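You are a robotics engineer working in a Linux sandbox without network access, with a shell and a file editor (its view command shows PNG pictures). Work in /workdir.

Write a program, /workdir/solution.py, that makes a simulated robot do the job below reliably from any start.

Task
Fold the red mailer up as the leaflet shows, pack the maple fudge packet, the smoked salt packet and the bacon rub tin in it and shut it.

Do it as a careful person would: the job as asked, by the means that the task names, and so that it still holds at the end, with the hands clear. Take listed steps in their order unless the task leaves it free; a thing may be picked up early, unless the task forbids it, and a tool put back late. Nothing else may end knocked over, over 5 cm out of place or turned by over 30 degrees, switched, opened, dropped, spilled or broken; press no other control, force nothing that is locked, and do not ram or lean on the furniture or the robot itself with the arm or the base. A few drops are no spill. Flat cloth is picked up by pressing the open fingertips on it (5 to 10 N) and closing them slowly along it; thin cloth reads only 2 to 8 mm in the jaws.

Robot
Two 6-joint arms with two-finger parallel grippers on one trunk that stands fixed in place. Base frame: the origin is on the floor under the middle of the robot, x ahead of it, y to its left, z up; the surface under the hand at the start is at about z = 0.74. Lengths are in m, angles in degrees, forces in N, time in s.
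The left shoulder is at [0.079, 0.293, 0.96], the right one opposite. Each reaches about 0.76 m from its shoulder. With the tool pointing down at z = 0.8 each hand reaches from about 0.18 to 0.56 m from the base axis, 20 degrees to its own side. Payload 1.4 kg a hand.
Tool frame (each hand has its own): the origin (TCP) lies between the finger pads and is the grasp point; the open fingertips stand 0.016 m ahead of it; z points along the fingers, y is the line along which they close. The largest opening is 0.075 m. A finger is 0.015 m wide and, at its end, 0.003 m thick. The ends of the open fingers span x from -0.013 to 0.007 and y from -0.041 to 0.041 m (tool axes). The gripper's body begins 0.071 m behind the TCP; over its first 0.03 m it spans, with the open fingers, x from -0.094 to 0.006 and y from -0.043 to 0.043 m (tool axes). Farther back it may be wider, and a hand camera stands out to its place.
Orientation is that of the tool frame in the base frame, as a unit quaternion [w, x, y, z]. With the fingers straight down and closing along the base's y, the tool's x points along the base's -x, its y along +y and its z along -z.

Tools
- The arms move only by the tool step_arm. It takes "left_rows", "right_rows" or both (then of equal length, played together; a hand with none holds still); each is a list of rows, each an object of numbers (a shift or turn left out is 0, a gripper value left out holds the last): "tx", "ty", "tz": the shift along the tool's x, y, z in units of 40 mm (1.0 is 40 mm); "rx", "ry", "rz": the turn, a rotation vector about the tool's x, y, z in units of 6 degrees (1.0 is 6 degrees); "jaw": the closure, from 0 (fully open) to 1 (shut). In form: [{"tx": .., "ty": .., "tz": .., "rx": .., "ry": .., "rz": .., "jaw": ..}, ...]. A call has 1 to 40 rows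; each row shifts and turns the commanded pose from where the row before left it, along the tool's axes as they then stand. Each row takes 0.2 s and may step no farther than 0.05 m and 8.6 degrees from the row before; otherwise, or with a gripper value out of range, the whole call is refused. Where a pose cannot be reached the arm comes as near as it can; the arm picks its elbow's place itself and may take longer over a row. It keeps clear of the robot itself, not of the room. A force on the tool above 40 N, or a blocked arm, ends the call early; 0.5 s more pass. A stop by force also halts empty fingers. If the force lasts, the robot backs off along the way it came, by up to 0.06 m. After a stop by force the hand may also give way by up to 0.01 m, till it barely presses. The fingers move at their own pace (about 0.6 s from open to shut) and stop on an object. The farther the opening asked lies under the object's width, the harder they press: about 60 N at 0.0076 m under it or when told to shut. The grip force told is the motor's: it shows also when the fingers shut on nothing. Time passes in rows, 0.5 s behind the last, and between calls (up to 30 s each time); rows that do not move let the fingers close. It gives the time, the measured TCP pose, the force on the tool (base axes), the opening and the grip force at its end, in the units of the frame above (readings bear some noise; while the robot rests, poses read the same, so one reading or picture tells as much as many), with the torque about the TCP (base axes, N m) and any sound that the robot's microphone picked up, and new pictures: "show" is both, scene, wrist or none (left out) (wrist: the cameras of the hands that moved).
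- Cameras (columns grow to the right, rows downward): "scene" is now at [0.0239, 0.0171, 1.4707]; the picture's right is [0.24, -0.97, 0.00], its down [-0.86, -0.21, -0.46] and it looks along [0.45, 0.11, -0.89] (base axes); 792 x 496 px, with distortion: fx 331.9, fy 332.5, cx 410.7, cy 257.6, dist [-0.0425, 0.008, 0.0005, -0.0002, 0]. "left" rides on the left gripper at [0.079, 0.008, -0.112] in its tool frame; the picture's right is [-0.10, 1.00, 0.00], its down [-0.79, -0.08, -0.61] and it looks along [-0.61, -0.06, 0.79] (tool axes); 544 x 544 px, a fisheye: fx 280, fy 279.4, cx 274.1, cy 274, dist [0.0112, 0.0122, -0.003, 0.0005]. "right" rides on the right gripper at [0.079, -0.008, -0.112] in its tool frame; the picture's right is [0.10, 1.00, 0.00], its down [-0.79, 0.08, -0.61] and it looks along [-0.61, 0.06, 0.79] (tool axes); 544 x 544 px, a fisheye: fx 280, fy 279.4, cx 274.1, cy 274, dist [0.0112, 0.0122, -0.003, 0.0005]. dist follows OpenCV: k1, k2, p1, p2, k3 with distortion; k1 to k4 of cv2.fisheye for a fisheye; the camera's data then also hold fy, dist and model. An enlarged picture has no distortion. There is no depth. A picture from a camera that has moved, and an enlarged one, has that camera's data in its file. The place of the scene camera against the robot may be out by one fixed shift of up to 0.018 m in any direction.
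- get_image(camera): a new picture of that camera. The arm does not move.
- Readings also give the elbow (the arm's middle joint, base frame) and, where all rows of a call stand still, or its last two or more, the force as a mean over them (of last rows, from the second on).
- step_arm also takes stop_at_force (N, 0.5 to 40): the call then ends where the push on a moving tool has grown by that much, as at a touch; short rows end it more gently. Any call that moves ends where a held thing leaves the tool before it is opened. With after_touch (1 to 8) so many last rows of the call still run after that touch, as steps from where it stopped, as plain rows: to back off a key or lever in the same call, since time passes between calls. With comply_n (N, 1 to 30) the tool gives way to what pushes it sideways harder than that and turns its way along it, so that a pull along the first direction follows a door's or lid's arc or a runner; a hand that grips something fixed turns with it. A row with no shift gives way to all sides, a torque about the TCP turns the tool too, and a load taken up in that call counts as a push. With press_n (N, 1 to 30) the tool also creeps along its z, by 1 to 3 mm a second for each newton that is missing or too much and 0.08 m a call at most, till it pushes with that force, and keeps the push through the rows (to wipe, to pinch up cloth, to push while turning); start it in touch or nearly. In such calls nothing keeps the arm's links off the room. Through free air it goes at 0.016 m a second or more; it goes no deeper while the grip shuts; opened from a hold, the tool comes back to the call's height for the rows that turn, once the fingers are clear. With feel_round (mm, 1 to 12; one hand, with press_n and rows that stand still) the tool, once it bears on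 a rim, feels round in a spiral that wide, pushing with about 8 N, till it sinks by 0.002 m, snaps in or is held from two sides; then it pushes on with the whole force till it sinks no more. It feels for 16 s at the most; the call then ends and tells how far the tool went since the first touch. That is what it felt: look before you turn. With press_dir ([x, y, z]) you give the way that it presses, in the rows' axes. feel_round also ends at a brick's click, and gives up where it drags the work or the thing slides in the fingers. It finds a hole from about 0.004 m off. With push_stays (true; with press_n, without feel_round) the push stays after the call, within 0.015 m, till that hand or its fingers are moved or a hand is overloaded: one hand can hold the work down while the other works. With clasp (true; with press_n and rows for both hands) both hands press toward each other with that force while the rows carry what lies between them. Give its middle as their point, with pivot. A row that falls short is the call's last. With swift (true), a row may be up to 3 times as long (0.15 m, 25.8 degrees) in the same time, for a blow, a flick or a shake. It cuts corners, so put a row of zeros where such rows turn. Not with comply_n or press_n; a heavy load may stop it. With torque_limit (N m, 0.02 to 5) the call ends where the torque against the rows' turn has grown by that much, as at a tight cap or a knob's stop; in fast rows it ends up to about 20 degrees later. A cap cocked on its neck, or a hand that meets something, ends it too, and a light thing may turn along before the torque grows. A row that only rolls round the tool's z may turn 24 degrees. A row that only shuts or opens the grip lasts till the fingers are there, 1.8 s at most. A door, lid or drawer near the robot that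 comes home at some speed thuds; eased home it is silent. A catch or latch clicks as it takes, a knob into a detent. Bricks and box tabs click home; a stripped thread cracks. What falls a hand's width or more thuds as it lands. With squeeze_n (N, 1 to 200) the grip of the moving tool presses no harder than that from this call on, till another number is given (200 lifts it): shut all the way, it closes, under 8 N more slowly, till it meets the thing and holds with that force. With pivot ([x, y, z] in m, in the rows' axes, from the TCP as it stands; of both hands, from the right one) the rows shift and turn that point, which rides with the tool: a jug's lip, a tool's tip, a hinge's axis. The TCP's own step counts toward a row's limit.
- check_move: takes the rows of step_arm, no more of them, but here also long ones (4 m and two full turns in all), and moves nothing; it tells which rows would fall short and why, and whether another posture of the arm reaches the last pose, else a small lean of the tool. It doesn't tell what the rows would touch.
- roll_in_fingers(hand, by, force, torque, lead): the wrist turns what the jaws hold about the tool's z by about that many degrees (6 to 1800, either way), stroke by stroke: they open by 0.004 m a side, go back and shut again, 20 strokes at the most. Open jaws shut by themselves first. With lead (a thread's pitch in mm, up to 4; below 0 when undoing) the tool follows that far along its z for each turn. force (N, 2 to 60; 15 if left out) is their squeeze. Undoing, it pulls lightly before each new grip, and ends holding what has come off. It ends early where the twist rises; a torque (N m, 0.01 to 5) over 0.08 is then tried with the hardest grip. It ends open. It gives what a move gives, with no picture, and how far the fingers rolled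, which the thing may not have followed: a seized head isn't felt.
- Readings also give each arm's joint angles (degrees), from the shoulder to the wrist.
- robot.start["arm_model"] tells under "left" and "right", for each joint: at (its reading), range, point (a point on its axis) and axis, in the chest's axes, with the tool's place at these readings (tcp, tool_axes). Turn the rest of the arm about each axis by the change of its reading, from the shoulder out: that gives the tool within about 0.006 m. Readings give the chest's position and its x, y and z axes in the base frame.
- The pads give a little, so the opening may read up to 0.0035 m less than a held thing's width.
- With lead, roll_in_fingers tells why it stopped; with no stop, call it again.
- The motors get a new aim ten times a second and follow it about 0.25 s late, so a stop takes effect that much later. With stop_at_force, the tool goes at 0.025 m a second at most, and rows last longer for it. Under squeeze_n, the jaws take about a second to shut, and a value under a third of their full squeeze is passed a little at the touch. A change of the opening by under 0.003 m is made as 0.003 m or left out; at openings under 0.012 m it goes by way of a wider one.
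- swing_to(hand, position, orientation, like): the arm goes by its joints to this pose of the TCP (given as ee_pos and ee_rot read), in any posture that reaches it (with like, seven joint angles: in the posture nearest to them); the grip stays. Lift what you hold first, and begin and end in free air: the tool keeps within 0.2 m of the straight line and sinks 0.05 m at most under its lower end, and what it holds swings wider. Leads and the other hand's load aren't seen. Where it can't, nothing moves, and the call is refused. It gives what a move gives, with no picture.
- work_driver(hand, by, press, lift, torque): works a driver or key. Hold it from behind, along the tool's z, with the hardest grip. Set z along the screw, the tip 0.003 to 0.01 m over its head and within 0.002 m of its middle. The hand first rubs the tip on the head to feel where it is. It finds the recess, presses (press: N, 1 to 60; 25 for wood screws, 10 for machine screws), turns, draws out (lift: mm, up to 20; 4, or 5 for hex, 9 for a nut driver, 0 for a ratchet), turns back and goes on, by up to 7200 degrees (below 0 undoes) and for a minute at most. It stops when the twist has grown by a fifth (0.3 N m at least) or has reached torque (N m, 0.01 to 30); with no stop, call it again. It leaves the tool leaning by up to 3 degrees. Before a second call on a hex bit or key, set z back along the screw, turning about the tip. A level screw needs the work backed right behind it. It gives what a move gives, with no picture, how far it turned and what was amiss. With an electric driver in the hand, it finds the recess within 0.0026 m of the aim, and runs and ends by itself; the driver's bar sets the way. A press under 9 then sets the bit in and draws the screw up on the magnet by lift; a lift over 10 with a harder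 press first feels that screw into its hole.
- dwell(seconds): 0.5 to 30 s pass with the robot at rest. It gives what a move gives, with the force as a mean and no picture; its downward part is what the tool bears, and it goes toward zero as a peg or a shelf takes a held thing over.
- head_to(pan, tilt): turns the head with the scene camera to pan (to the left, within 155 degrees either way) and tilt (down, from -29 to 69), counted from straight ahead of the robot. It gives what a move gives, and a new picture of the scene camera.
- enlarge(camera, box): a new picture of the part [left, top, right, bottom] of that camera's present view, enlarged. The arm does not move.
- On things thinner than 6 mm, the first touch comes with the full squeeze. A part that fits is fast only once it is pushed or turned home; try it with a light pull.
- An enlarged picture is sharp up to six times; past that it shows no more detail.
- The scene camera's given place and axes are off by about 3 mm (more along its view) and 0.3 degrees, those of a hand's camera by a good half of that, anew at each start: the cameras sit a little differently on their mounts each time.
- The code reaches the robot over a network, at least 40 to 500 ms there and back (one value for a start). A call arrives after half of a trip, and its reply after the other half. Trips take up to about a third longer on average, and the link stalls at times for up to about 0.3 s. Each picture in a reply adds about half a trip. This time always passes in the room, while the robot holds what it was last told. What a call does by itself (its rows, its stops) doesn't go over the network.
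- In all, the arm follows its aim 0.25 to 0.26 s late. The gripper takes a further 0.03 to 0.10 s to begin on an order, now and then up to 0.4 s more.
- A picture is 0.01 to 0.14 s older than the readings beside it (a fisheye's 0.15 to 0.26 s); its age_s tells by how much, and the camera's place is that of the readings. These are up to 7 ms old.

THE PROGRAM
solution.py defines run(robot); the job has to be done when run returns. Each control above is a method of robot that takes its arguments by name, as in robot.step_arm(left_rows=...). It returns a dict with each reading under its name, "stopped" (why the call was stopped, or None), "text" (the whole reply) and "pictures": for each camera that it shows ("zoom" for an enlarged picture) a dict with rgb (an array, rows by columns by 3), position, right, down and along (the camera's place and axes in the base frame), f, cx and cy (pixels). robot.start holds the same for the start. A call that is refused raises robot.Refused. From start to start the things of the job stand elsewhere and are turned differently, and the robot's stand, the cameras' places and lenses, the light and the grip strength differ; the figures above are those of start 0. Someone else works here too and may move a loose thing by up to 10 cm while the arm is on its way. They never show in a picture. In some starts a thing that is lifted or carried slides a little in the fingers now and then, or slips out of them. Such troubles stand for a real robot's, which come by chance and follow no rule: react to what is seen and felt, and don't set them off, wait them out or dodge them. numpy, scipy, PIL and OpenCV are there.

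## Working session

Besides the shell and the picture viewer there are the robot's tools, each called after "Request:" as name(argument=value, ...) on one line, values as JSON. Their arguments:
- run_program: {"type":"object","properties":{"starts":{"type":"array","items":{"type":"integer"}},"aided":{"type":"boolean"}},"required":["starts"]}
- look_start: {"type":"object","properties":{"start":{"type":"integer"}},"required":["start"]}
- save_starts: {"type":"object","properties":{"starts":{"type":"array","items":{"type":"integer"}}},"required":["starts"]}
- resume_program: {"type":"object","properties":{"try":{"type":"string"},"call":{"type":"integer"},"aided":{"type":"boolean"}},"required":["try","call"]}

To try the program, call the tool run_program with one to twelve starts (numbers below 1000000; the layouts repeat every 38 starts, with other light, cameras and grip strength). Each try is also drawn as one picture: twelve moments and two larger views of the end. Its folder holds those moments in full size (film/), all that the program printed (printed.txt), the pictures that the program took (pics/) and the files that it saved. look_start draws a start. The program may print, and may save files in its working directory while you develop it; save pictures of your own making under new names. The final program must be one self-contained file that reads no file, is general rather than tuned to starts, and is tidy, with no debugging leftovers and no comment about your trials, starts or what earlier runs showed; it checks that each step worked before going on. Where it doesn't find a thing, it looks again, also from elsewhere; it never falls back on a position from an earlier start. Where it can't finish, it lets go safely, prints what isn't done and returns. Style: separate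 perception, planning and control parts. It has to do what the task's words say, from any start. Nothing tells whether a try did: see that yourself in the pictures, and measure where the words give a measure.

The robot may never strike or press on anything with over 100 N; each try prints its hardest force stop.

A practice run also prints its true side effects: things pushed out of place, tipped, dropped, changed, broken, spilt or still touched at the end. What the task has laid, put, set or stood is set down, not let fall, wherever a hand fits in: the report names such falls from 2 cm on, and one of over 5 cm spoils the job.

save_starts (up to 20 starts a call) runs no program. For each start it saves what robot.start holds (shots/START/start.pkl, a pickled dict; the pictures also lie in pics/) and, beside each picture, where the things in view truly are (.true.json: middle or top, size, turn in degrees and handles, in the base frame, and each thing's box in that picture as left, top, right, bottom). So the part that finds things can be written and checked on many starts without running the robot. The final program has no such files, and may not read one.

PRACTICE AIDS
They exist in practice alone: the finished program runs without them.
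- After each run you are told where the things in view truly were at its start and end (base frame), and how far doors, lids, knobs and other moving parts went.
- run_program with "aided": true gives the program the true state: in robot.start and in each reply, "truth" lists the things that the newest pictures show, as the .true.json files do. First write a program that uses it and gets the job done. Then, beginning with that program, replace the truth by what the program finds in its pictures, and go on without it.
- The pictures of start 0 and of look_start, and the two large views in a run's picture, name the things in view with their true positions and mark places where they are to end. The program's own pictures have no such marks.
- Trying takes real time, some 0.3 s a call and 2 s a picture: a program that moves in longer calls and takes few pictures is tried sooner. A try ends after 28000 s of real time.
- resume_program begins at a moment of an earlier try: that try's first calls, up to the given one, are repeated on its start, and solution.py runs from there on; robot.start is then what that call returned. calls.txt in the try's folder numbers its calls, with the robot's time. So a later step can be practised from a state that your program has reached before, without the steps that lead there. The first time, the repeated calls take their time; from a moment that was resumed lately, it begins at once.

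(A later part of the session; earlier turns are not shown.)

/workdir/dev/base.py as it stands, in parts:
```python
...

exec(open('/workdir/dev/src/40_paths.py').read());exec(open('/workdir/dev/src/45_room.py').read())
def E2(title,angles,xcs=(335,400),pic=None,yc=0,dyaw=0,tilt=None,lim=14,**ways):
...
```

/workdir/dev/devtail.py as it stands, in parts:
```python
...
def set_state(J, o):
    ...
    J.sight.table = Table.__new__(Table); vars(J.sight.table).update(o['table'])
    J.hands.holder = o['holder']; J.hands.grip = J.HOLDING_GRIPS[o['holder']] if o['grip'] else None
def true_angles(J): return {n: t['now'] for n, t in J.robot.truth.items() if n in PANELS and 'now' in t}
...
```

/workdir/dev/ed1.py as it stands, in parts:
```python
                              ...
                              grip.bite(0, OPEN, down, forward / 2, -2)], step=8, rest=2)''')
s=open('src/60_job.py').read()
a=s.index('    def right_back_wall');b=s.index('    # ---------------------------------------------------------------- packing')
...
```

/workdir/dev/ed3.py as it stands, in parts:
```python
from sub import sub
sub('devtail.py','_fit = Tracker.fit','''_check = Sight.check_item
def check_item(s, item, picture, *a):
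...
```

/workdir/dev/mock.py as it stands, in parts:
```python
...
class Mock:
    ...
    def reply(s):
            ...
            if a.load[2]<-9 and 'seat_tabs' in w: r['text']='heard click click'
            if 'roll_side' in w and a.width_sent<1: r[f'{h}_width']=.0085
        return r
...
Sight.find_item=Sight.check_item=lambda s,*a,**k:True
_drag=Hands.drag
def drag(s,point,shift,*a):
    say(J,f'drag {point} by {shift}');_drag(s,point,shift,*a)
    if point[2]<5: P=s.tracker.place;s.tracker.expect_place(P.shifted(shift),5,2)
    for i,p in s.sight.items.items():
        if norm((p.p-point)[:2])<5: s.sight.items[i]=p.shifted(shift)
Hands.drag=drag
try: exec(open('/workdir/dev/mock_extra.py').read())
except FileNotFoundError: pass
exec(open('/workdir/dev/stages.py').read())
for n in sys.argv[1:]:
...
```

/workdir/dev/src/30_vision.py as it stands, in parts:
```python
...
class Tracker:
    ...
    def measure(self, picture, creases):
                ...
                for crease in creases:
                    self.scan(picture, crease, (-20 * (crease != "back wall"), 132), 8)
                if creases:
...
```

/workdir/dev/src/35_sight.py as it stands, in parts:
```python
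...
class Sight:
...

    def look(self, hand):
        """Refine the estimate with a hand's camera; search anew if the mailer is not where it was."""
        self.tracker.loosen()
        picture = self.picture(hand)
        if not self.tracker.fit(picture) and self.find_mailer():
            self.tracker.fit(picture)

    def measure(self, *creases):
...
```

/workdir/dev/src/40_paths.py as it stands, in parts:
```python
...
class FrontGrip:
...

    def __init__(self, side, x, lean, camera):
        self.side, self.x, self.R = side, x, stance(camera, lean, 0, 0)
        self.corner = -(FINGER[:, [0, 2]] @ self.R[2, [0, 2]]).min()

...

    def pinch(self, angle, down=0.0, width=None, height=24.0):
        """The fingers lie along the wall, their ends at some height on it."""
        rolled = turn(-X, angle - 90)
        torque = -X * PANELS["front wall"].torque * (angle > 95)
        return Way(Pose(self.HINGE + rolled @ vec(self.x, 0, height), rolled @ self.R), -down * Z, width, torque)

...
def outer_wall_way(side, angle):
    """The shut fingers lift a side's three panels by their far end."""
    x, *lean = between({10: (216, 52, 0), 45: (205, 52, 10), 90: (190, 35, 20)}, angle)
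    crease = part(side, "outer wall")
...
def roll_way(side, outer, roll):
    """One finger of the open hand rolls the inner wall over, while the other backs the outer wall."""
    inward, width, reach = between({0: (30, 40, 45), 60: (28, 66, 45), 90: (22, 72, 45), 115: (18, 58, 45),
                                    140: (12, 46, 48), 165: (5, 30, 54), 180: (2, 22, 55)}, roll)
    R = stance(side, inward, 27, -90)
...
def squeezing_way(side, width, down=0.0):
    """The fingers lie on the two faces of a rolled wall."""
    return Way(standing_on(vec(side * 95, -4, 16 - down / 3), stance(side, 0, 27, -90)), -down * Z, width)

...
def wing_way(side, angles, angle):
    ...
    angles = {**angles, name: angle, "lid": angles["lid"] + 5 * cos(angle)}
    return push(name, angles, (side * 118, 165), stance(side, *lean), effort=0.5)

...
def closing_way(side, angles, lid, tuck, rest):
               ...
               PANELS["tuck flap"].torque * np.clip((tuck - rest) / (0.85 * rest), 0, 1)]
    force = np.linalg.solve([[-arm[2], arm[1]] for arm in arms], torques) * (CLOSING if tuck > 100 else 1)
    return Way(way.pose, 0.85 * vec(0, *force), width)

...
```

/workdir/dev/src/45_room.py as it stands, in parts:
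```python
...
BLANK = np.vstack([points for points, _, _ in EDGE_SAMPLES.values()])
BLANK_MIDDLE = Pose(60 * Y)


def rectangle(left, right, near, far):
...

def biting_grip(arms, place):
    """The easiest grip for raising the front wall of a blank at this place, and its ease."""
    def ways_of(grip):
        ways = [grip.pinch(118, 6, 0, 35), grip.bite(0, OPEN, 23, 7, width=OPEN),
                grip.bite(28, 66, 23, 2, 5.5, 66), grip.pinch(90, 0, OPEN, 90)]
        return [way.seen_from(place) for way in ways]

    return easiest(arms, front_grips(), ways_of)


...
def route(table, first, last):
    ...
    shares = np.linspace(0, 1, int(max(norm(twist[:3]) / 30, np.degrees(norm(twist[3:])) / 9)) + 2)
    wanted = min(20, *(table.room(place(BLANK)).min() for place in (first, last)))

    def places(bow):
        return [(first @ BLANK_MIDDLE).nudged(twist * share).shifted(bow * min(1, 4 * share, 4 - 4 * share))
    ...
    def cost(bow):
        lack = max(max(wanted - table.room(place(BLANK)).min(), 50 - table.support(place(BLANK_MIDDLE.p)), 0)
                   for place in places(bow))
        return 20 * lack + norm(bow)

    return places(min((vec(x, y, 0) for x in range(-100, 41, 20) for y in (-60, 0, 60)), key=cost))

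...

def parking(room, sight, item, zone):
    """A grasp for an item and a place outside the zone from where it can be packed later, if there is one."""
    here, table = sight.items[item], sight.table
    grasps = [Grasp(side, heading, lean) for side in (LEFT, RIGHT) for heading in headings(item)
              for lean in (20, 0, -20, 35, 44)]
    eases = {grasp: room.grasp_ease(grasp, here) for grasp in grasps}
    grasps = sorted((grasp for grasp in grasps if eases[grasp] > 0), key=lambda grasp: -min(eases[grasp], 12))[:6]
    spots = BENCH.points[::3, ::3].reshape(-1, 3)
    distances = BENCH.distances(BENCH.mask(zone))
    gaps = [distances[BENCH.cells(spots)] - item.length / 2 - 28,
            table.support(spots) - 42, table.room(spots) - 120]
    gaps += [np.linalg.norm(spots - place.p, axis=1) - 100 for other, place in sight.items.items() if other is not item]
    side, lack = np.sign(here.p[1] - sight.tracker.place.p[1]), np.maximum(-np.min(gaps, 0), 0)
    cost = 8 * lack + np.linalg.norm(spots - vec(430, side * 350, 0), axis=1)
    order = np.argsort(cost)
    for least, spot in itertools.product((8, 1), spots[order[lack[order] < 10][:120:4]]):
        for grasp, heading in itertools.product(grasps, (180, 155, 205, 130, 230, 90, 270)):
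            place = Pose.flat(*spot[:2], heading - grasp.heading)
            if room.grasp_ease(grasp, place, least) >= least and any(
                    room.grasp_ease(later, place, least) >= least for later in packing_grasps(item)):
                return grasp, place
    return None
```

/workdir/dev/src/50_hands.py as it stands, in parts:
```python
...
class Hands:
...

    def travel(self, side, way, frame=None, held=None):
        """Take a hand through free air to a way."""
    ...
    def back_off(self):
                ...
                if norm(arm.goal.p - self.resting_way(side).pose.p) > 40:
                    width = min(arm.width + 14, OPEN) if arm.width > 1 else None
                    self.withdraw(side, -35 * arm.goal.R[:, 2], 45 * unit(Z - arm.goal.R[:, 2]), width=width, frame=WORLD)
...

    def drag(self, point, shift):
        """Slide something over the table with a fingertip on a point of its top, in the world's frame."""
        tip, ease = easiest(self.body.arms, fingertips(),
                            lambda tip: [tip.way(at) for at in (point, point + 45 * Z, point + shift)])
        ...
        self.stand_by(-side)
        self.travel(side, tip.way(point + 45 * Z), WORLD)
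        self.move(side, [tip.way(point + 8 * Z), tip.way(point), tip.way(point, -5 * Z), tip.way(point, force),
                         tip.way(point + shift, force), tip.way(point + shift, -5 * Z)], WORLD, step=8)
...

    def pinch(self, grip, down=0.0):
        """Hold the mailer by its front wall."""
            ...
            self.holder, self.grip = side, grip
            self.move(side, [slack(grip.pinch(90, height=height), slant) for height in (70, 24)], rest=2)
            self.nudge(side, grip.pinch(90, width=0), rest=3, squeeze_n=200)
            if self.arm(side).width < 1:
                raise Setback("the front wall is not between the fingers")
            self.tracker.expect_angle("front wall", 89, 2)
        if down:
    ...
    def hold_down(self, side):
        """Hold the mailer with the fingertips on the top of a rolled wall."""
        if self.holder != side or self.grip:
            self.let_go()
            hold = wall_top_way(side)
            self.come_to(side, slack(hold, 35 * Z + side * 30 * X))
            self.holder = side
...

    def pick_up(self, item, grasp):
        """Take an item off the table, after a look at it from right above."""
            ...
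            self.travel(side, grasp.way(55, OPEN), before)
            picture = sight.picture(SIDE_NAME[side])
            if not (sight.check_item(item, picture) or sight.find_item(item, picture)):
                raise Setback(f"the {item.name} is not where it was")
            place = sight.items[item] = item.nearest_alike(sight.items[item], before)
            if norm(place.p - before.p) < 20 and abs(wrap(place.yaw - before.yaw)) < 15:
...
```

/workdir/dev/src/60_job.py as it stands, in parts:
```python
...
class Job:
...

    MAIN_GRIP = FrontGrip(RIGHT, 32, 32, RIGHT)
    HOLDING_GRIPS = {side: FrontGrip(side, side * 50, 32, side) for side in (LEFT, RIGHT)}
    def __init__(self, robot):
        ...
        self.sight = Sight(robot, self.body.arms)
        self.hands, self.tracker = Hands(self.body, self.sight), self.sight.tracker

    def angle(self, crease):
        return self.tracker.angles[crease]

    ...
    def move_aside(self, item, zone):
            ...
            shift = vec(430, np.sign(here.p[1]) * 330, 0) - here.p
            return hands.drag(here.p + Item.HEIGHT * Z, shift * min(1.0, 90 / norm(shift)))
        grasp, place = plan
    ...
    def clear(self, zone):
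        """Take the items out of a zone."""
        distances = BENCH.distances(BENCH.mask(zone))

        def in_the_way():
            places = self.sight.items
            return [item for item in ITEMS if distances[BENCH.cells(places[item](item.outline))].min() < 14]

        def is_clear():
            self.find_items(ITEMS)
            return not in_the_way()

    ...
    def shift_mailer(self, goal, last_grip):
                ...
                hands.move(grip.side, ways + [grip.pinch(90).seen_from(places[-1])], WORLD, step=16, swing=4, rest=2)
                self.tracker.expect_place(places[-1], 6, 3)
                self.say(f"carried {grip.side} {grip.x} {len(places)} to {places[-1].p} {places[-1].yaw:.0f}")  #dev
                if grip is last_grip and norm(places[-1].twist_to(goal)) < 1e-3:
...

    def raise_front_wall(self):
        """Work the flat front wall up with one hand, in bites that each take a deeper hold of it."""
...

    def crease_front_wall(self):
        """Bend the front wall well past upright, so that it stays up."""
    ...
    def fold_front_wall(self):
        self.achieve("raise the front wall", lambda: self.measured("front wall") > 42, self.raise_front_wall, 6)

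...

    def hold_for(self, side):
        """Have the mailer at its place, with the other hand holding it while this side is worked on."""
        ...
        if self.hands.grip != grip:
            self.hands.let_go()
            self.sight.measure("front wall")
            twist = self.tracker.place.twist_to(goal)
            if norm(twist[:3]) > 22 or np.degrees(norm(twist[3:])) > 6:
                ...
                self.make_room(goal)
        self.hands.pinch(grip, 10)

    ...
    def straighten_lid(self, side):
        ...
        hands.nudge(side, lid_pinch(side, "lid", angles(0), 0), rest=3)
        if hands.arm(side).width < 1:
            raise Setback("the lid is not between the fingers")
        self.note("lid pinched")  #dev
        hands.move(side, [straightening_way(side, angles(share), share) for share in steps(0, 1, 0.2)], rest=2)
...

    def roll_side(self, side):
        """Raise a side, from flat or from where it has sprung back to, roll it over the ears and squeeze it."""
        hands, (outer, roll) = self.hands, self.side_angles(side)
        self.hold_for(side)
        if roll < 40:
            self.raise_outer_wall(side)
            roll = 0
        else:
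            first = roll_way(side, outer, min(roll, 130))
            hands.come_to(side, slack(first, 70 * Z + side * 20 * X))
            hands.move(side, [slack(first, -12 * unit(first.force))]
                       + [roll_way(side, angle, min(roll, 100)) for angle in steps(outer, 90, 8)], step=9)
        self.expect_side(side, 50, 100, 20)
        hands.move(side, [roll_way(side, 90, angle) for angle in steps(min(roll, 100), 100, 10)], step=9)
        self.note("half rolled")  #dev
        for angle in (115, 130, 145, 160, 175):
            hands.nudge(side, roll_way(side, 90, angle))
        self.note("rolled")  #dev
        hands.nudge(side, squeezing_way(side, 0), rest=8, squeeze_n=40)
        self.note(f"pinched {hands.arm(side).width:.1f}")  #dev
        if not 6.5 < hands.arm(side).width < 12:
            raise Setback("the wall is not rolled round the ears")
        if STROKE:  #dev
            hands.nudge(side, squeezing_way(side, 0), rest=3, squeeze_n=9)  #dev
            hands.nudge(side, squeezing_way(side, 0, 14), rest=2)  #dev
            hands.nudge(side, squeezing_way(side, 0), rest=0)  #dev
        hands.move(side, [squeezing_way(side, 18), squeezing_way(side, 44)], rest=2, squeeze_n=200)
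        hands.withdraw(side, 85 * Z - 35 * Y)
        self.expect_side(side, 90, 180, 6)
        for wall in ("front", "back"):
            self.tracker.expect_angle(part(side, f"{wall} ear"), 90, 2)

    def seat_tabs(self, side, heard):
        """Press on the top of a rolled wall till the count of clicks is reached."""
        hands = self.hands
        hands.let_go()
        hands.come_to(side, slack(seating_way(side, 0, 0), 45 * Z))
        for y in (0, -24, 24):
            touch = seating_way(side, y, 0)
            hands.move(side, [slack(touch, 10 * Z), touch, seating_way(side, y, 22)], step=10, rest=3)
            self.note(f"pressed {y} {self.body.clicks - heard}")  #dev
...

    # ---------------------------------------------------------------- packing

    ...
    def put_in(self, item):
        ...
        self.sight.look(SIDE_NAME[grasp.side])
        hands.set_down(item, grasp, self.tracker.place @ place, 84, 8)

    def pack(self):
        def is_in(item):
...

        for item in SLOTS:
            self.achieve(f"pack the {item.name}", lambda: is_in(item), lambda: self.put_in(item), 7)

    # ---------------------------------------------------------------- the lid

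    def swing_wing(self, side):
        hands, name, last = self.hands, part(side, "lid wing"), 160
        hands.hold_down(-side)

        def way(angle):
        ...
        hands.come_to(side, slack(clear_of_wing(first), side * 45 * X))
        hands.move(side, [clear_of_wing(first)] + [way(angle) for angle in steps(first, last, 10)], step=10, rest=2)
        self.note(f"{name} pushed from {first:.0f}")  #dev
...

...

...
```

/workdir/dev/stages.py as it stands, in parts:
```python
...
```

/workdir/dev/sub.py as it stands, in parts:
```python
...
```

```bash
cd /workdir/dev; cat bk.sh; grep -rl "eased" --include=* . 2>/dev/null | head; f=$(grep -rl 'eased' . | grep '\.py$' | head -1); grep -B12 -A10 'eased' $f | cut -c1-170 | head -50; ls ../runs/045_start17 | head -20 | tr '\n' ' '; grep -A8 "pinched" ../runs/04[34]_start17/log.txt | cut -c1-190 | sed 's/fw=.*row/row/' | head -30
```

```text
#!/bin/bash
cd /workdir; tar czf backup/dev_$(date +%H%M).tgz dev/src dev/*.py dev/*.sh NOTES.md
./old/50_job_v1.py
    def seat_tabs(self, side):
        """Press on the wall's top till its tabs click home."""
        hands, before = self.hands, self.body.clicks
        R = stance(side, 0, 27, -90)
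        def way(z, width=None, down=0):
            return Way(standing_on(vec(side * 95, -8, z), R), -down * Z, width)
        hands.come_to(side, way(110, 45))
        hands.move(side, [way(70), way(14)], rest=2)
        hands.nudge(side, way(14, 0), rest=6, squeeze_n=40)
        self.note(f"pinched {hands.arm(side).width:.1f}")
        for squeeze in (9, 6, 4):
            hands.nudge(side, way(14, 0), rest=3, squeeze_n=squeeze)
            self.note(f"eased {hands.arm(side).width:.1f} {self.robot.last[SIDE_NAME[side] + '_grip_force']}")
            for down in (10, 18, 26):
                hands.nudge(side, way(10, None, down), rest=2)
                self.note(f"down {down} {self.body.clicks} {hands.arm(side).width:.1f}")
                if self.body.clicks > before:
                    break
            if self.body.clicks > before:
                break
        hands.move(side, [way(12), way(12, 40)], rest=2, squeeze_n=200)
        hands.withdraw(side, 85 * Z - 35 * Y)
        self.note("off")
--
        def behind(distance, up):
            return slack(way(lid, rest), distance * vec(0, cos(lid + rest), sin(lid + rest)) + up * Z)

        hands.come_to(side, slack(behind(15, 12), side * 110 * X))
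        rest, lid = self.angle("tuck flap"), self.angle("lid")
        self.note(f"est {lid:.0f} {rest:.0f}")
        hands.move(side, [behind(12, 0), way(lid, rest)], step=10, rest=0)
        table = {0: (lid, rest), 1: (12, rest + 14), 2: (22, 75), 3: (35, 96), 4: (48, 116), 5: (58, 118), 6: (67, 114)}
        for k in range(6):
            hands.move(side, [way(*between(table, at)) for at in np.linspace(k, k + 1, 5)[1:]], step=8, rest=2)
            self.note(f"closing {table[k + 1]} {way(*table[k + 1]).force}")
        hands.nudge(side, lid_way(side, self.tracker.angles, 68), step=5, rest=2)
        self.note("released")
        hands.move(side, [lid_way(side, self.tracker.angles, angle, 1.5) for angle in steps(68, 90, 5)], step=8, rest=2)
        self.note("down")
        hands.move(side, [lid_way(side, self.tracker.angles, 90, 2.5)], step=8, rest=2)
        self.note("pressed")
        self.body.wait(8)
        hands.withdraw(side, 60 * Z)
        self.note("off")
        hands.withdraw(-side, 60 * Z)
        hands.stand_by(LEFT, RIGHT)
        self.body.wait(10)
c_s_seat_r.pkl c_s_wing_r.pkl calls.txt film film.png log.txt p250.pkl p253.pkl p255.pkl p257.pkl p259.pkl p262.pkl p264.pkl p269.pkl p271.pkl p273.pkl p275.pkl p279.pkl p284.pkl p285.pkl ../runs/044_start17/log.txt:[253 495s] pinched 8.4: row=90 rwt=69 riw=111 rlw=10 | true [398, 11, 742] -91.0 0 est [406.  12.]
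../runs/044_start17/log.txt-[255 497s] eased 8.4: row=90 rwt=69 riw=111 rlw=10 | true [398, 11, 742] -91.0 0 est [406.  12.] -
../runs/044_start17/log.txt-[257 498s] down 5 0 8.4: row=90 rwt=69 riw=111 rlw=10 | true [398, 11, 742] -91.0 0 est [406.  12.
../runs/044_start17/log.txt-[259 499s] down 10 0 8.4: row=90 rwt=69 riw=111 rlw=10 | true [398, 11, 742] -91.0 0 est [406.  12
../runs/044_start17/log.txt-[261 501s] down 15 0 8.4: row=90 rwt=69 riw=111 rlw=10 | true [398, 11, 742] -91.0 0 est [406.  12
../runs/044_start17/log.txt-[263 502s] down 20 0 8.4: row=90 rwt=70 riw=111 rlw=10 | true [398, 11, 742] -91.0 0 est [406.  12
../runs/044_start17/log.txt-[265 503s] down 25 0 8.4: row=90 rwt=70 riw=110 rlw=10 | true [398, 11, 742] -91.0 0 est [406.  12
../runs/044_start17/log.txt-[268 508s] off: row=85 rwt=56 riw=79 rlw=10 | true [373, -15, 776] -93.0 21 est [406.  12.] -90.5 
../runs/044_start17/log.txt-Traceback (most recent call last):
```

```bash
cd /workdir/dev; cat > e55.py <<'E'
from sub import sub
import re
for f in ('src/50_hands.py','src/60_job.py'):
    s=open(f).read()
    s=re.sub(r'\.nudge\(side, (.*?\))((?:, (?:rest|step|squeeze_n)=\d+)*)\)(  #dev)?\n',r'.move(side, [\1]\2)\3\n',s)
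    open(f,'w').write(s)
# ---- paths
sub('P','''    def __init__(self, side, x, lean, camera):
        self.side, self.x, self.R = side, x, stance(camera, lean, 0, 0)
''','''    def __init__(self, side, x, lean, camera, height=33.0):
        self.side, self.x, self.height, self.R = side, x, height, stance(camera, lean, 0, 0)
''')
sub('P','''    def pinch(self, angle, down=0.0, width=None, height=24.0):
        """The fingers lie along the wall, their ends at some height on it."""''','''    def pinch(self, angle, down=0.0, width=None, height=None):
        """The fingers lie along the wall, their ends at the grip's height on it or at another."""''')
sub('P','vec(self.x, 0, height), rolled','vec(self.x, 0, height or self.height), rolled')
sub('A','for height in (70, 24)]','for height in (70, grip.height)]')
sub('J','FrontGrip(RIGHT, 32, 32, RIGHT)','FrontGrip(RIGHT, 32, 32, RIGHT, 24)')
sub('P','90: (190, 35, 20)}','90: (195, 35, 20)}')
sub('P','''{0: (30, 40, 45), 60: (28, 66, 45), 90: (22, 72, 45), 115: (18, 58, 45),
                                    140:''','''{0: (30, 40, 32), 60: (28, 60, 37), 90: (22, 68, 42), 115: (18, 58, 45),
                                    140:''')
sub('P','''vec(side * 95, -4, 16 - down / 3)''','''vec(side * 95, -4, 18 - down / 3)''')
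sub('P','''    return push(name, angles, (side * 118, 165), stance(side, *lean), effort=0.5)''','''    return push(name, angles, (side * 120, 161), stance(side, *lean), effort=np.interp(angle, [90, 140], [1, 0.55]))''')
sub('P',''' * (CLOSING if tuck > 100 else 1)''','')
sub('P','''0.85 * vec(0, *force), width)''','''vec(0, 0.7, 0.85) * vec(0, *force), width)''')
# ---- sight
sub('S','''    def look(self, hand):
        """Refine the estimate with a hand's camera; search anew if the mailer is not where it was."""
        self.tracker.loosen()
        picture = self.picture(hand)
        if not self.tracker.fit(picture) and self.find_mailer():
            self.tracker.fit(picture)
''','''    def look(self, hand, *creases):
        """Refine the estimate with a hand's camera; search anew if the mailer is not where it was."""
        self.tracker.loosen()
        picture = self.picture(hand)
        if not self.tracker.measure(picture, creases) and self.find_mailer(creases):
            self.tracker.measure(picture, creases)
''')
sub('V','''self.scan(picture, crease, (-20 * (crease != "back wall"), 132), 8)''','''self.scan(picture, crease, (0 if crease == "back wall" else -44 if "ear" in crease else -20, 132), 8)''')
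# ---- room
sub('R','''    wanted = min(20, *(table.room(place(BLANK)).min() for place in (first, last)))

''','''
    def room(place):
        return min(table.room(place(BLANK)).min(), place(FRONT_CORNERS)[:, 0].min() - Arm.STAND_CORNER[0])

''')
sub('R','''        lack = max(max(wanted - table.room(place(BLANK)).min(), 50 - table.support(place(BLANK_MIDDLE.p)), 0)
                   for place in places(bow))
        return 20 * lack + norm(bow)

    return places(min((vec(x, y, 0) for x in range(-100, 41, 20)''','''        lack = max(max(wanted - room(place), 50 - table.support(place(BLANK_MIDDLE.p)), 0) for place in places(bow))
        return 20 * lack + norm(bow)

    wanted = min(20, room(first) + 8, room(last) + 8)
    return places(min((vec(x, y, 0) for x in range(-100, 61, 20)''')
sub('R','''BLANK_MIDDLE = Pose(60 * Y)
''','''BLANK_MIDDLE = Pose(60 * Y)
FRONT_CORNERS = np.array([(-148, -60, 0), (148, -60, 0)])
''')
sub('R','''def biting_grip(arms, place):
    """The easiest grip for raising the front wall of a blank at this place, and its ease."""
    def ways_of(grip):
        ways = [grip.pinch(118, 6, 0, 35), grip.bite(0, OPEN, 23, 7, width=OPEN),
                grip.bite(28, 66, 23, 2, 5.5, 66), grip.pinch(90, 0, OPEN, 90)]
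        return [way.seen_from(place) for way in ways]

    return easiest(arms, front_grips(), ways_of)
''','''def biting_grip(arms, place, grips):
    """The easiest of these grips for raising the front wall of a blank at this place, and its ease."""
    def ways_of(grip):
        ways = [grip.pinch(118, 6, 0, 35), grip.bite(0, OPEN, 21, 7, width=OPEN), grip.bite(0, OPEN, 21, width=OPEN),
                grip.bite(28, 66, 21, 2, 5.5, 66), grip.pinch(90, 0, OPEN, 90)]
        return [way.seen_from(place) for way in ways]

    return easiest(arms, grips, ways_of)
''')
# ---- hands
sub('A','''    def drag(self, point, shift):
        """Slide something over the table with a fingertip on a point of its top, in the world's frame."""
        tip, ease''','''    def drag(self, item, shift):
        """Slide an item, or without one the flat mailer, with a fingertip on its top. The shift is in the world's frame."""
        def top():
            return self.sight.items[item](Item.HEIGHT * Z) if item else self.tracker.place(BLANK_MIDDLE(CARD * Z))

        point = top()
        tip, ease''')
sub('A','''        self.travel(side, tip.way(point + 45 * Z), WORLD)
''','''        self.travel(side, tip.way(point + 60 * Z), WORLD)
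        if item:
            self.look_at(item, side)
        else:
            self.sight.look(SIDE_NAME[side])
        point = top()
''')
sub('A','''    def pick_up(self, item, grasp):''','''    def look_at(self, item, side):
        """Correct an item's place by the camera of a hand that is above it."""
        picture = self.sight.picture(SIDE_NAME[side])
        if not (self.sight.check_item(item, picture) or self.sight.find_item(item, picture)):
            raise Setback(f"the {item.name} is not where it was")

    def pick_up(self, item, grasp):''')
sub('A','''            picture = sight.picture(SIDE_NAME[side])
            if not (sight.check_item(item, picture) or sight.find_item(item, picture)):
                raise Setback(f"the {item.name} is not where it was")
''','''            self.look_at(item, side)
''')
sub('A','''    def travel(self, side, way, frame=None, held=None):''','''    def lag(self, side):
        """How far a hand stays behind the end of its last way, in the mailer's frame."""
        arm = self.arm(side)
        return self.tracker.place.R.T @ (arm.goal.p - arm.pose.p)

    def check_lag(self, side, most):
        if norm(self.lag(side)) > most:
            raise Setback("the card does not give way as it should")

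    def travel(self, side, way, frame=None, held=None):''')
sub('A','''min(arm.width + 14, OPEN)''','''min(arm.width + 30, OPEN)''')
sub('A','''        if self.holder != side or self.grip:
            self.let_go()
            hold = wall_top_way(side)
''','''        if self.holder != side or self.grip or norm(self.lag(side)) > 15:
            self.let_go()
            hold = wall_top_way(side)
''')
# ---- job
sub('J','''self.sight.tracker

''','''self.sight.tracker
        self.packed = set()

''')
sub('J','''hands.drag(here.p + Item.HEIGHT * Z, shift''','''hands.drag(item, shift''')
sub('J','''        distances = BENCH.distances(BENCH.mask(zone))

        def in_the_way():
            places = self.sight.items
            return [item for item in ITEMS if''','''        distances, loose = BENCH.distances(BENCH.mask(zone)), [item for item in ITEMS if item not in self.packed]

        def in_the_way():
            places = self.sight.items
            return [item for item in loose if''')
sub('J','''            self.find_items(ITEMS)
''','''            self.find_items(loose)
''')
sub('J','''                self.tracker.expect_place(places[-1], 6, 3)
''','''                hands.check_pinch(grip.side, "front wall")
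                self.tracker.expect_place(places[-1], 6, 3)
''')
sub('A','''            if self.arm(side).width < 1:
                raise Setback("the front wall is not between the fingers")
''','''            self.check_pinch(side, "front wall")
''')
sub('A','''    def pinch(self, grip, down=0.0):''','''    def check_pinch(self, side, name):
        if not 1 < self.arm(side).width < 7:
            raise Setback(f"the {name} is not between the fingers")

    def pinch(self, grip, down=0.0):''')
sub('J','''        if hands.arm(side).width < 1:
            raise Setback("the lid is not between the fingers")
''','''        hands.check_pinch(side, "lid")
''')
sub('J','''        if hands.arm(side).width < 1:
            raise Setback("the tuck flap is not between the fingers")
''','''        hands.check_pinch(side, "tuck flap")
''')
s=open('src/60_job.py').read()
def replace_method(name,nxt,new):
    global s
    i=s.index(f'    def {name}(');j=s.index(nxt,i+10);s=s[:i]+new+s[j:]
replace_method('raise_front_wall','    def crease_front_wall','''    def bite(self, grip):
        """Close the fingers across the low front wall and roll it up."""
        hands, side, first, roll = self.hands, grip.side, self.angle("front wall"), 28
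        span, (down, forward) = 66 * cos(first), (21, 7) if first < 9 else (BITE_DOWN, 5)
        climb = grip.climb(first, roll, 14) if first > 5 else []
        try:
            hands.move(side, [slack(grip.bite(0), 6 * Z), grip.bite(0), grip.bite(0, OPEN, down, 0, -2),
                              grip.bite(0, OPEN, down, forward / 2, -2)], step=8, rest=2)
            hands.move(side, [grip.bite(0, span + 2, down, forward, -1, span - 8)], rest=4, squeeze_n=18)
            hands.move(side, [grip.bite(angle, span, down, forward * (1 - angle / 40), min(5.5, 2 * angle))
                              for angle in (1, 2, 3.5, 6, 9, 13, 18, 23, roll)])
            if climb:
                hands.move(side, climb, rest=2, squeeze_n=200)
            self.body.wait(3)
            release = [slack(way, width=min(way.width + 30, OPEN)) for way in climb[::-2]]
            release += [grip.bite(angle, width=OPEN) for angle in (24, 12)]
        except Blocked:
            release = [Way(self.tracker.place.inverse() @ hands.arm(side).goal, width=OPEN)]
        hands.move(side, release + [grip.bite(2, width=OPEN)], step=20, rest=0, squeeze_n=200)
        self.tracker.expect_angle("front wall", float(np.interp(first, [0, 10, 21], [10, 25, 62])), 9)

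    def raise_front_wall(self):
        """Work the flat front wall up with one hand, in bites that each take a deeper hold of it."""
        hands, arms, goal = self.hands, self.body.arms, self.flat_place()
        self.make_room(goal)
        grip, ease = biting_grip(arms, self.tracker.place, front_grips())
        self.say(f"bite grip {grip.side} {grip.x} ease {ease:.0f}")  #dev
        shift = goal(BLANK_MIDDLE.p) - self.tracker.place(BLANK_MIDDLE.p)
        if ease < 9 and norm(shift) > 25:
            return hands.drag(None, 55 * unit(shift))
        side, origin = grip.side, self.tracker.place.p
        hands.come_to(side, slack(grip.bite(0), 90 * Z, OPEN))
        for _ in range(5):
            hands.move(side, [slack(grip.bite(0), (25 + self.angle("front wall") / 2) * Z, OPEN)], rest=2)
            self.sight.look(SIDE_NAME[side], "front wall")
            self.say(f"bite {self.angle('front wall'):.1f} {changes(self)}")  #dev
            if (self.angle("front wall") > 45 or norm(self.tracker.place.p - origin) > 45
                    or biting_grip(arms, self.tracker.place, [grip])[1] < min(4, ease - 3)):
                break
            self.bite(grip)
        hands.withdraw(side, 50 * Z)
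        hands.stand_by(side)

''')
s=s.replace('''> 42, self.raise_front_wall, 6)''','''> 42, self.raise_front_wall, 10)''')
replace_method('roll_side','    # ---------------------------------------------------------------- packing','''    def roll_side(self, side):
        """Raise a side, from flat or from where it has sprung back to, and roll it over the ears."""
        hands, (outer, roll) = self.hands, self.side_angles(side)
        self.hold_for(side)
        if roll < 40:
            self.raise_outer_wall(side)
            roll = 0
        else:
            first = roll_way(side, outer, min(roll, 130))
            hands.come_to(side, slack(first, 70 * Z + side * 20 * X))
            hands.move(side, [slack(first, -12 * unit(first.force))]
                       + [roll_way(side, angle, min(roll, 100)) for angle in steps(outer, 90, 8)], step=9)
        self.expect_side(side, 50, 100, 20)
        hands.move(side, [roll_way(side, 90, angle) for angle in steps(min(roll, 100), 100, 10)], step=9)
        self.note("half rolled")  #dev
        hands.check_lag(side, 26)
        hands.move(side, [roll_way(side, 90, angle) for angle in (115, 130, 145, 160, 175)], step=7, rest=2)
        self.note("rolled")  #dev

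    def squeeze_wall(self, side):
        """Squeeze a rolled wall flat, and stroke it downward so that the tabs catch in their slots."""
        hands = self.hands
        hands.move(side, [squeezing_way(side, 0)], rest=8, squeeze_n=40)
        self.note(f"pinched {hands.arm(side).width:.1f}")  #dev
        if not 6.5 < hands.arm(side).width < 12:
            raise Setback("the wall is not rolled round the ears")
        hands.move(side, [squeezing_way(side, 0)], rest=3, squeeze_n=STROKE[0])
        hands.move(side, [squeezing_way(side, 0, STROKE[1])], rest=3)
        self.note(f"stroked {hands.arm(side).width:.1f} z{hands.arm(side).pose.p[2]:.0f}")  #dev
        hands.move(side, [squeezing_way(side, 18, STROKE[1])], rest=1)
        hands.move(side, [squeezing_way(side, 44)], rest=1, squeeze_n=200)
        hands.withdraw(side, 85 * Z - 35 * Y)
        self.expect_side(side, 90, 180, 6)
        for wall in ("front", "back"):
            self.tracker.expect_angle(part(side, f"{wall} ear"), 90, 2)

    def seat_tabs(self, side, heard):
        """Press on the top of a rolled wall till the count of clicks is reached."""
        hands = self.hands
        hands.let_go()
        hands.come_to(side, slack(seating_way(side, 0, 0), 45 * Z))
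        for y in (0, -24, 24):
            touch = seating_way(side, y, 0)
            hands.move(side, [slack(touch, 10 * Z), touch, seating_way(side, y, 22)], step=10, rest=3)
            self.note(f"pressed {y} {self.body.clicks - heard}")  #dev
            hands.move(side, [touch, slack(touch, 12 * Z)], rest=0)
            if self.body.clicks >= heard:
                break
        hands.withdraw(side, 40 * Z)

    def fold_side(self, side):
        hands, heard = self.hands, self.body.clicks + 2
        self.achieve("straighten the lid", lambda: self.lid_clears(side), lambda: self.straighten_lid(side), 3)

        def is_rolled():
            hands.stand_by(side)
            self.sight.measure(part(side, "outer wall"), part(side, "inner wall"))
            outer, roll = self.side_angles(side)
            return outer > 80 and roll > 160

        def act():
            if is_rolled():
                hands.let_go()
                hands.come_to(side, slack(squeezing_way(side, 44), 85 * Z - 35 * Y))
                hands.move(side, [squeezing_way(side, 44)], rest=2)
            else:
                self.roll_side(side)
            self.squeeze_wall(side)
            if self.body.clicks >= heard or is_rolled():
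                self.seat_tabs(side, heard)
            hands.stand_by(side)

        self.achieve(f"fold the {SIDE_NAME[side]} side", lambda: self.body.clicks >= heard, act, 6)
        self.expect_side(side, 90, 180, 2)

''')
s=s.replace('''        hands.set_down(item, grasp, self.tracker.place @ place, 84, 8)
''','''        hands.set_down(item, grasp, self.tracker.place @ place, 84, 8)
        hands.stand_by(grasp.side)
''').replace('''lambda: self.put_in(item), 7)
''','''lambda: self.put_in(item), 7)
            self.packed.add(item)
''').replace('''        for item in SLOTS:
''','''        self.hands.let_go()
        for item in SLOTS:
''')
s=s.replace('''part(side, "lid wing"), 160
        hands.hold_down(-side)
''','''part(side, "lid wing"), 160
        self.hold_for(side, 15)
''').replace('''self.hands, 78
        hands.hold_down(-side)
''','''self.hands, 78
        self.hold_for(side, 15)
''').replace('def hold_for(self, side):','def hold_for(self, side, down=10):').replace('self.hands.pinch(grip, 10)','self.hands.pinch(grip, down)')
s=s.replace('''        hands.move(side, [clear_of_wing(first)] + [way(angle) for angle in steps(first, last, 10)], step=10, rest=2)
''','''        middle = max(first + 10, 70)
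        hands.move(side, [clear_of_wing(first)] + [way(angle) for angle in steps(first, middle, 10)], step=10, rest=2)
        self.note(f"{name} half")  #dev
        hands.check_lag(side, 30)
        hands.move(side, [way(angle) for angle in steps(middle, last, 10)], step=10, rest=2)
''')
i=s.index("        stages = [(12, 54)");j=s.index("        hands.move(side, [lid_way(side, self.tracker.angles, angle, 1.5)")
s=s[:i]+'''        stages = [(12, 54), (22, 75), (35, 96), (46, 112), (50, 116), (58, 118), (67, 114)]
        stages = dict(enumerate([(lid, rest)] + [stage for stage in stages if stage[0] > min(lid, 40) and stage[1] > rest]))
        lead = np.zeros(3)
        for k in range(len(stages) - 1):
            ways = [way(*between(stages, at)) for at in np.linspace(k, k + 1, 5)[1:]]
            hands.move(side, [Way(way.pose.shifted(lead), way.force, way.width) for way in ways], step=8, rest=3)
            self.note(f"closing {stages[k + 1]} lead {lead} lag {hands.lag(side) - lead}")  #dev
            lead = np.clip(lead + 0.8 * (hands.lag(side) - lead), -20, 20) * (Y + Z)
        hands.move(side, [lid_way(side, self.tracker.angles, 68)], step=5, rest=2)
        self.note("released")  #dev
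'''+s[j:]
open('src/60_job.py','w').write(s)
sub('stages.py','LID_BACK=(-20,-14,-20,-26)[V%4];STROKE=V%2==1;CLOSING=((.9,.85),(1,.75),(.75,1))[V%3]','LID_BACK=-20;STROKE=((9,20),(6,22))[V%2];BITE_DOWN=(17,21)[V//2%2]')
sub('devtail.py','''    J.hands.holder =''','''    J.packed = set(ITEMS) if RESUME[1] in ('pack', 'wings', 'flaps') else set()
    J.hands.holder =''')
s=open('mock.py').read();i=s.index('_drag=Hands.drag');j=s.index('Hands.drag=drag')
s=s[:i]+'''_drag=Hands.drag
def drag(s,item,shift):
    say(J,f'drag {item and item.name} by {shift}');_drag(s,item,shift)
    if item: s.sight.items[item]=s.sight.items[item].shifted(shift)
    else: s.tracker.expect_place(s.tracker.place.shifted(shift*.8),5,2)
changes=lambda J:''
'''+s[j:]
s=s.replace("if 'roll_side' in w and","if 'squeeze_wall' in w and")
open('mock.py','w').write(s)
E
python e55.py && grep -n "nudge(" src/*.py; grep -n "lid_way(side, self.tracker.angles, 68)\|pinch(90, width=0)\|way(0, 0)" src/*.py; time python mock.py 4 2>&1 | tail -60
```

```text
src/50_hands.py:118:            self.move(side, [grip.pinch(90, width=0)], rest=3, squeeze_n=200)
src/50_hands.py:162:        self.move(side, [grasp.way(0, 0)], place, rest=5, squeeze_n=15)
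src/60_job.py:504:        hands.move(side, [way(0, 0)], rest=3)
src/60_job.py:534:        hands.move(side, [lid_way(side, self.tracker.angles, 68)], step=5, rest=2)
#### 4
[2 7s] raise the front wall
[2 7s] clear the table
[2 7s] park bacon rub tin [336. -19.   0.] -12 -> [596. 376.   0.] 120
   journey left 1 -2 [23. 23.]
[11 34s] bite grip -1 -32 ease 23
[13 40s] bite 0.0 
[19 56s] bite 10.0 
[26 77s] bite 25.0 
[33 99s] bite 62.0 
[35 104s] raise the back wall
[39 117s] carried -1 -70 7 to [400.   0.   0.] -112
[46 136s] carried 1 32 2 to [400.   0.   0.] -112
[59 186s] raise the back wall
[70 229s] raise the back wall
[81 278s] turn the left back ear in
   journey right 1 -3 [170.  42.]
[85 289s] carried 1 50 4 to [400.   0.   0.] -90
[91 307s] turn the left back ear in
[97 327s] turn the left front ear in
[104 348s] turn the right back ear in
   journey left 1 -9 [170.  45.]
[116 382s] turn the right back ear in
[122 402s] turn the right front ear in
[129 422s] straighten the lid
[138 448s] fold the right side
[161 510s] fold the left side
[187 582s] pack the maple fudge packet
   journey left 2 -2 [21. 19.]
   journey left 1 -6 [ 42. 170.]
[197 609s] pack the bacon rub tin
   journey left 2 1 [21. 20.]
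   journey left 1 0 [ 42. 170.]
[207 638s] pack the smoked salt packet
[207 638s] park smoked salt packet [312. 341.   0.] -152 -> [428. 352.   0.] 180
[216 658s] pack the smoked salt packet
   journey left 2 -2 [21. 17.]
   journey left 1 -1 [ 43. 170.]
[226 685s] turn the left lid wing in
[237 718s] turn the right lid wing in
   journey left 1 -1 [170.  12.]
[251 758s] bend the tuck flap
[260 793s] shut the lid
   journey left 1 -2 [ 13. 170.]
end 281 calls 856s cpu 13
real	0m14.557s
user	0m14.455s
sys	0m0.225s
```

```bash
cd /workdir/dev; cat > e56.py <<'E'
from sub import sub
s=open('src/45_room.py').read();i=s.index('def parking(')
s=s[:i]+'''def parking(room, sight, item, zone):
    """A grasp for an item and a place outside the zone from where it can be packed later, if there is one."""
    here, table = sight.items[item], sight.table
    grasps = [Grasp(side, heading, lean) for side in (LEFT, RIGHT) for heading in headings(item)
              for lean in (20, 0, -20, 35, 44)]
    eases = {grasp: room.grasp_ease(grasp, here) for grasp in grasps}
    grasps.sort(key=lambda grasp: -min(eases[grasp], 12))
    spots = BENCH.points[::3, ::3].reshape(-1, 3)
    gaps = [BENCH.distances(BENCH.mask(zone))[BENCH.cells(spots)] - item.length / 2 - 28,
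            table.support(spots) - 42, table.room(spots) - 120]
    gaps += [np.linalg.norm(spots - place.p, axis=1) - 100 for other, place in sight.items.items() if other is not item]
    lack = np.maximum(-np.min(gaps, 0), 0)
    for least, side in itertools.product((8, 1), (LEFT, RIGHT) if here.p[1] > 0 else (RIGHT, LEFT)):
        own = [grasp for grasp in grasps if grasp.side == side and eases[grasp] >= least][:4]
        order = np.argsort(8 * lack + np.linalg.norm(spots - vec(430, -side * 350, 0), axis=1))
        for spot, grasp, heading in itertools.product(spots[order[lack[order] < 10][:120:6]], own,
                                                      (180, 155, 205, 130, 230, 90, 270)):
            place = Pose.flat(*spot[:2], heading - grasp.heading)
            if room.grasp_ease(grasp, place, least) >= least and any(
                    room.grasp_ease(later, place, least) >= least for later in packing_grasps(item)):
                return grasp, place
    return None


'''
open('src/45_room.py','w').write(s)
sub('J','''        self.hands.let_go()
        for item in SLOTS:''','''        for item in SLOTS:''')
sub('J','''    def fold_flaps(self):
        for side''','''    def fold_wings(self):
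        for side''')
sub('J','''lambda: self.swing_wing(side))

''','''lambda: self.swing_wing(side))

    def fold_tuck(self):
''')
sub('stages.py',"('flaps',Job.fold_flaps)","('wings',Job.fold_wings),('flaps',Job.fold_tuck)")
E
python e56.py; (python mock.py $(seq 0 2 37) > m0.txt 2>&1 &) ; (python mock.py $(seq 1 2 37) > m1.txt 2>&1 &); grep -v journey ../runs/053_start224/log.txt | sed -n '/=== side_l/,/=== pack/p' | cut -c1-120; cat > k19.py <<'E'
exec(open('/workdir/dev/base.py').read())
A={'front wall':89,'back wall':89,'lid':-2}
for s in('left','right'): A.update({f'{s} front ear':90,f'{s} back ear':90,f'{s} outer wall':90,f'{s} wall top':90,f'{s} inner wall':90})
H={s:FrontGrip(s,s*50,32,s) for s in(-1,1)}
for a in (0,40,75,120,160):
    B={**A,'left lid wing':98,'right lid wing':a};E2(f'wing {a}',B,xcs=(330,400),right=wing_way(1,B,a),left=H[-1].pinch(88,15,2))
for l,t in ((-2,0),(8,40),(16,78)):
    B={**A,'left lid wing':98,'right lid wing':98,'lid':l,'tuck flap':t};E2(f'tuck {t}',B,xcs=(330,400),right=lid_pinch(1,'tuck flap',B,2),left=H[-1].pinch(88,15,2))
for l,t in ((6,40),(22,75),(46,112),(58,118),(67,114)):
    B={**A,'left lid wing':98,'right lid wing':98,'lid':l,'tuck flap':t};w=closing_way(1,B,l,t,40);E2(f'close {l} {w.force}',B,xcs=(330,400),right=w,left=wall_top_way(-1))
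E
python k19.py
```

```text
=== side_l call 326
[329 678s]   maple fudge packet at [-345.    3.] 92
[329 678s] pack the maple fudge packet
[342 702s]   maple fudge packet at [-53.   1.] 90 TRUE [-53.   2.] -91 z12 tilt 0
[346 707s]   bacon rub tin at [364.  40.] 92
[346 707s] pack the bacon rub tin
[359 732s]   bacon rub tin at [49. -5.] 92 TRUE [48. -6.] 106 z12 tilt 0
[363 738s]   smoked salt packet at [-328.  136.] -153
[363 738s] pack the smoked salt packet
   check_item failed 376 smoked salt packet scene 0.53
   CHEAT
[376 765s]   smoked salt packet at [-4.  2.] -90 TRUE [-3. -1.] -90 z12 tilt 0
=== pack call 376
wing 0:  [330] r27 l7 r:rlw=-1 l:fw=-1 l:lwt=12 l:liw=12  [400] r26 l22 r:rlw=-1 l:fw=-1 l:lwt=12 l:liw=12
wing 40:  [330] r18 l7 r:rlw=-1 l:fw=-1 l:lwt=12 l:liw=12  [400] r30 l22 r:rlw=-1 l:fw=-1 l:lwt=12 l:liw=12
wing 75:  [330] r13 l7 r:rlw=1 l:fw=-1 l:lwt=12 l:liw=12  [400] r30 l22 r:rlw=1 l:fw=-1 l:lwt=12 l:liw=12
wing 120:  [330] r8 l7 r:rlw=1 l:fw=-1 l:lwt=12 l:liw=12  [400] r23 l22 r:rlw=1 l:fw=-1 l:lwt=12 l:liw=12
wing 160:  [330] r8 l7 r:lid=14 r:rlw=2 l:fw=-1 l:lwt=12 l:liw=12 hands=39 arms=26  [400] r21 l22 r:lid=14 r:rlw=2 l:fw=-1 l:lwt=12 l:liw=12 hands=39 arms=36
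tuck 0:  [330] r5 l7 r:tf=-0 l:fw=-1 l:lwt=12 l:liw=12  [400] r8 l22 r:tf=-0 l:fw=-1 l:lwt=12 l:liw=12
tuck 40:  [330] r-6 l7 r:tf=-0 l:fw=-1 l:tf=2 l:lwt=12 l:liw=12 l:llw=12  [400] r11 l22 r:tf=-0 l:fw=-1 l:tf=4 l:lwt=12 l:liw=12 l:llw=12
tuck 78:  [330] r-445 l7 r:lid=13 r:tf=-1 r:rlw=13 l:fw=-1 l:tf=-1 l:lwt=12 l:liw=12 l:llw=2  [400] r-240 l22 r:tf=-1 r:rlw=11 l:fw=-1 l:tf=-1 l:lwt=12 l:liw=12 l:llw=2
close 6 [ 0.  -1.3  1.7]:  [330] r30 l-4 r:tf=7 l:low=11 l:lwt=11  [400] r19 l19 r:tf=7 l:low=11 l:lwt=11
close 22 [ 0.   1.9 -6.5]:  [330] r30 l-4 r:lid=12 r:tf=12 l:low=11 l:lwt=11 l:llw=13  [400] r30 l19 r:lid=12 r:tf=12 l:low=11 l:lwt=11 l:llw=13
close 46 [ 0.   4.1 -5.1]:  [330] r30 l-4 r:lid=4 r:tf=8 l:lid=13 l:low=11 l:lwt=11 l:llw=10 arms=17  [400] r30 l19 r:lid=4 r:tf=8 l:lid=13 l:low=11 l:lwt=11 l:llw=10 arms=25
close 58 [ 0.   5.1 -4.2]:  [330] r30 l-4 r:lid=6 r:tf=6 l:lid=9 l:low=11 l:lwt=11 l:llw=8 arms=11  [400] r30 l19 r:lid=6 r:tf=6 l:lid=9 l:low=11 l:lwt=11 l:llw=8 arms=16
close 67 [ 0.   5.4 -3.1]:  [330] r24 l-4 r:fw=14 r:lid=5 r:tf=7 l:lid=7 l:low=11 l:lwt=11 l:llw=7 arms=19  [400] r30 l19 r:fw=14 r:lid=5 r:tf=7 l:lid=7 l:low=11 l:lwt=11 l:llw=7 arms=21
```

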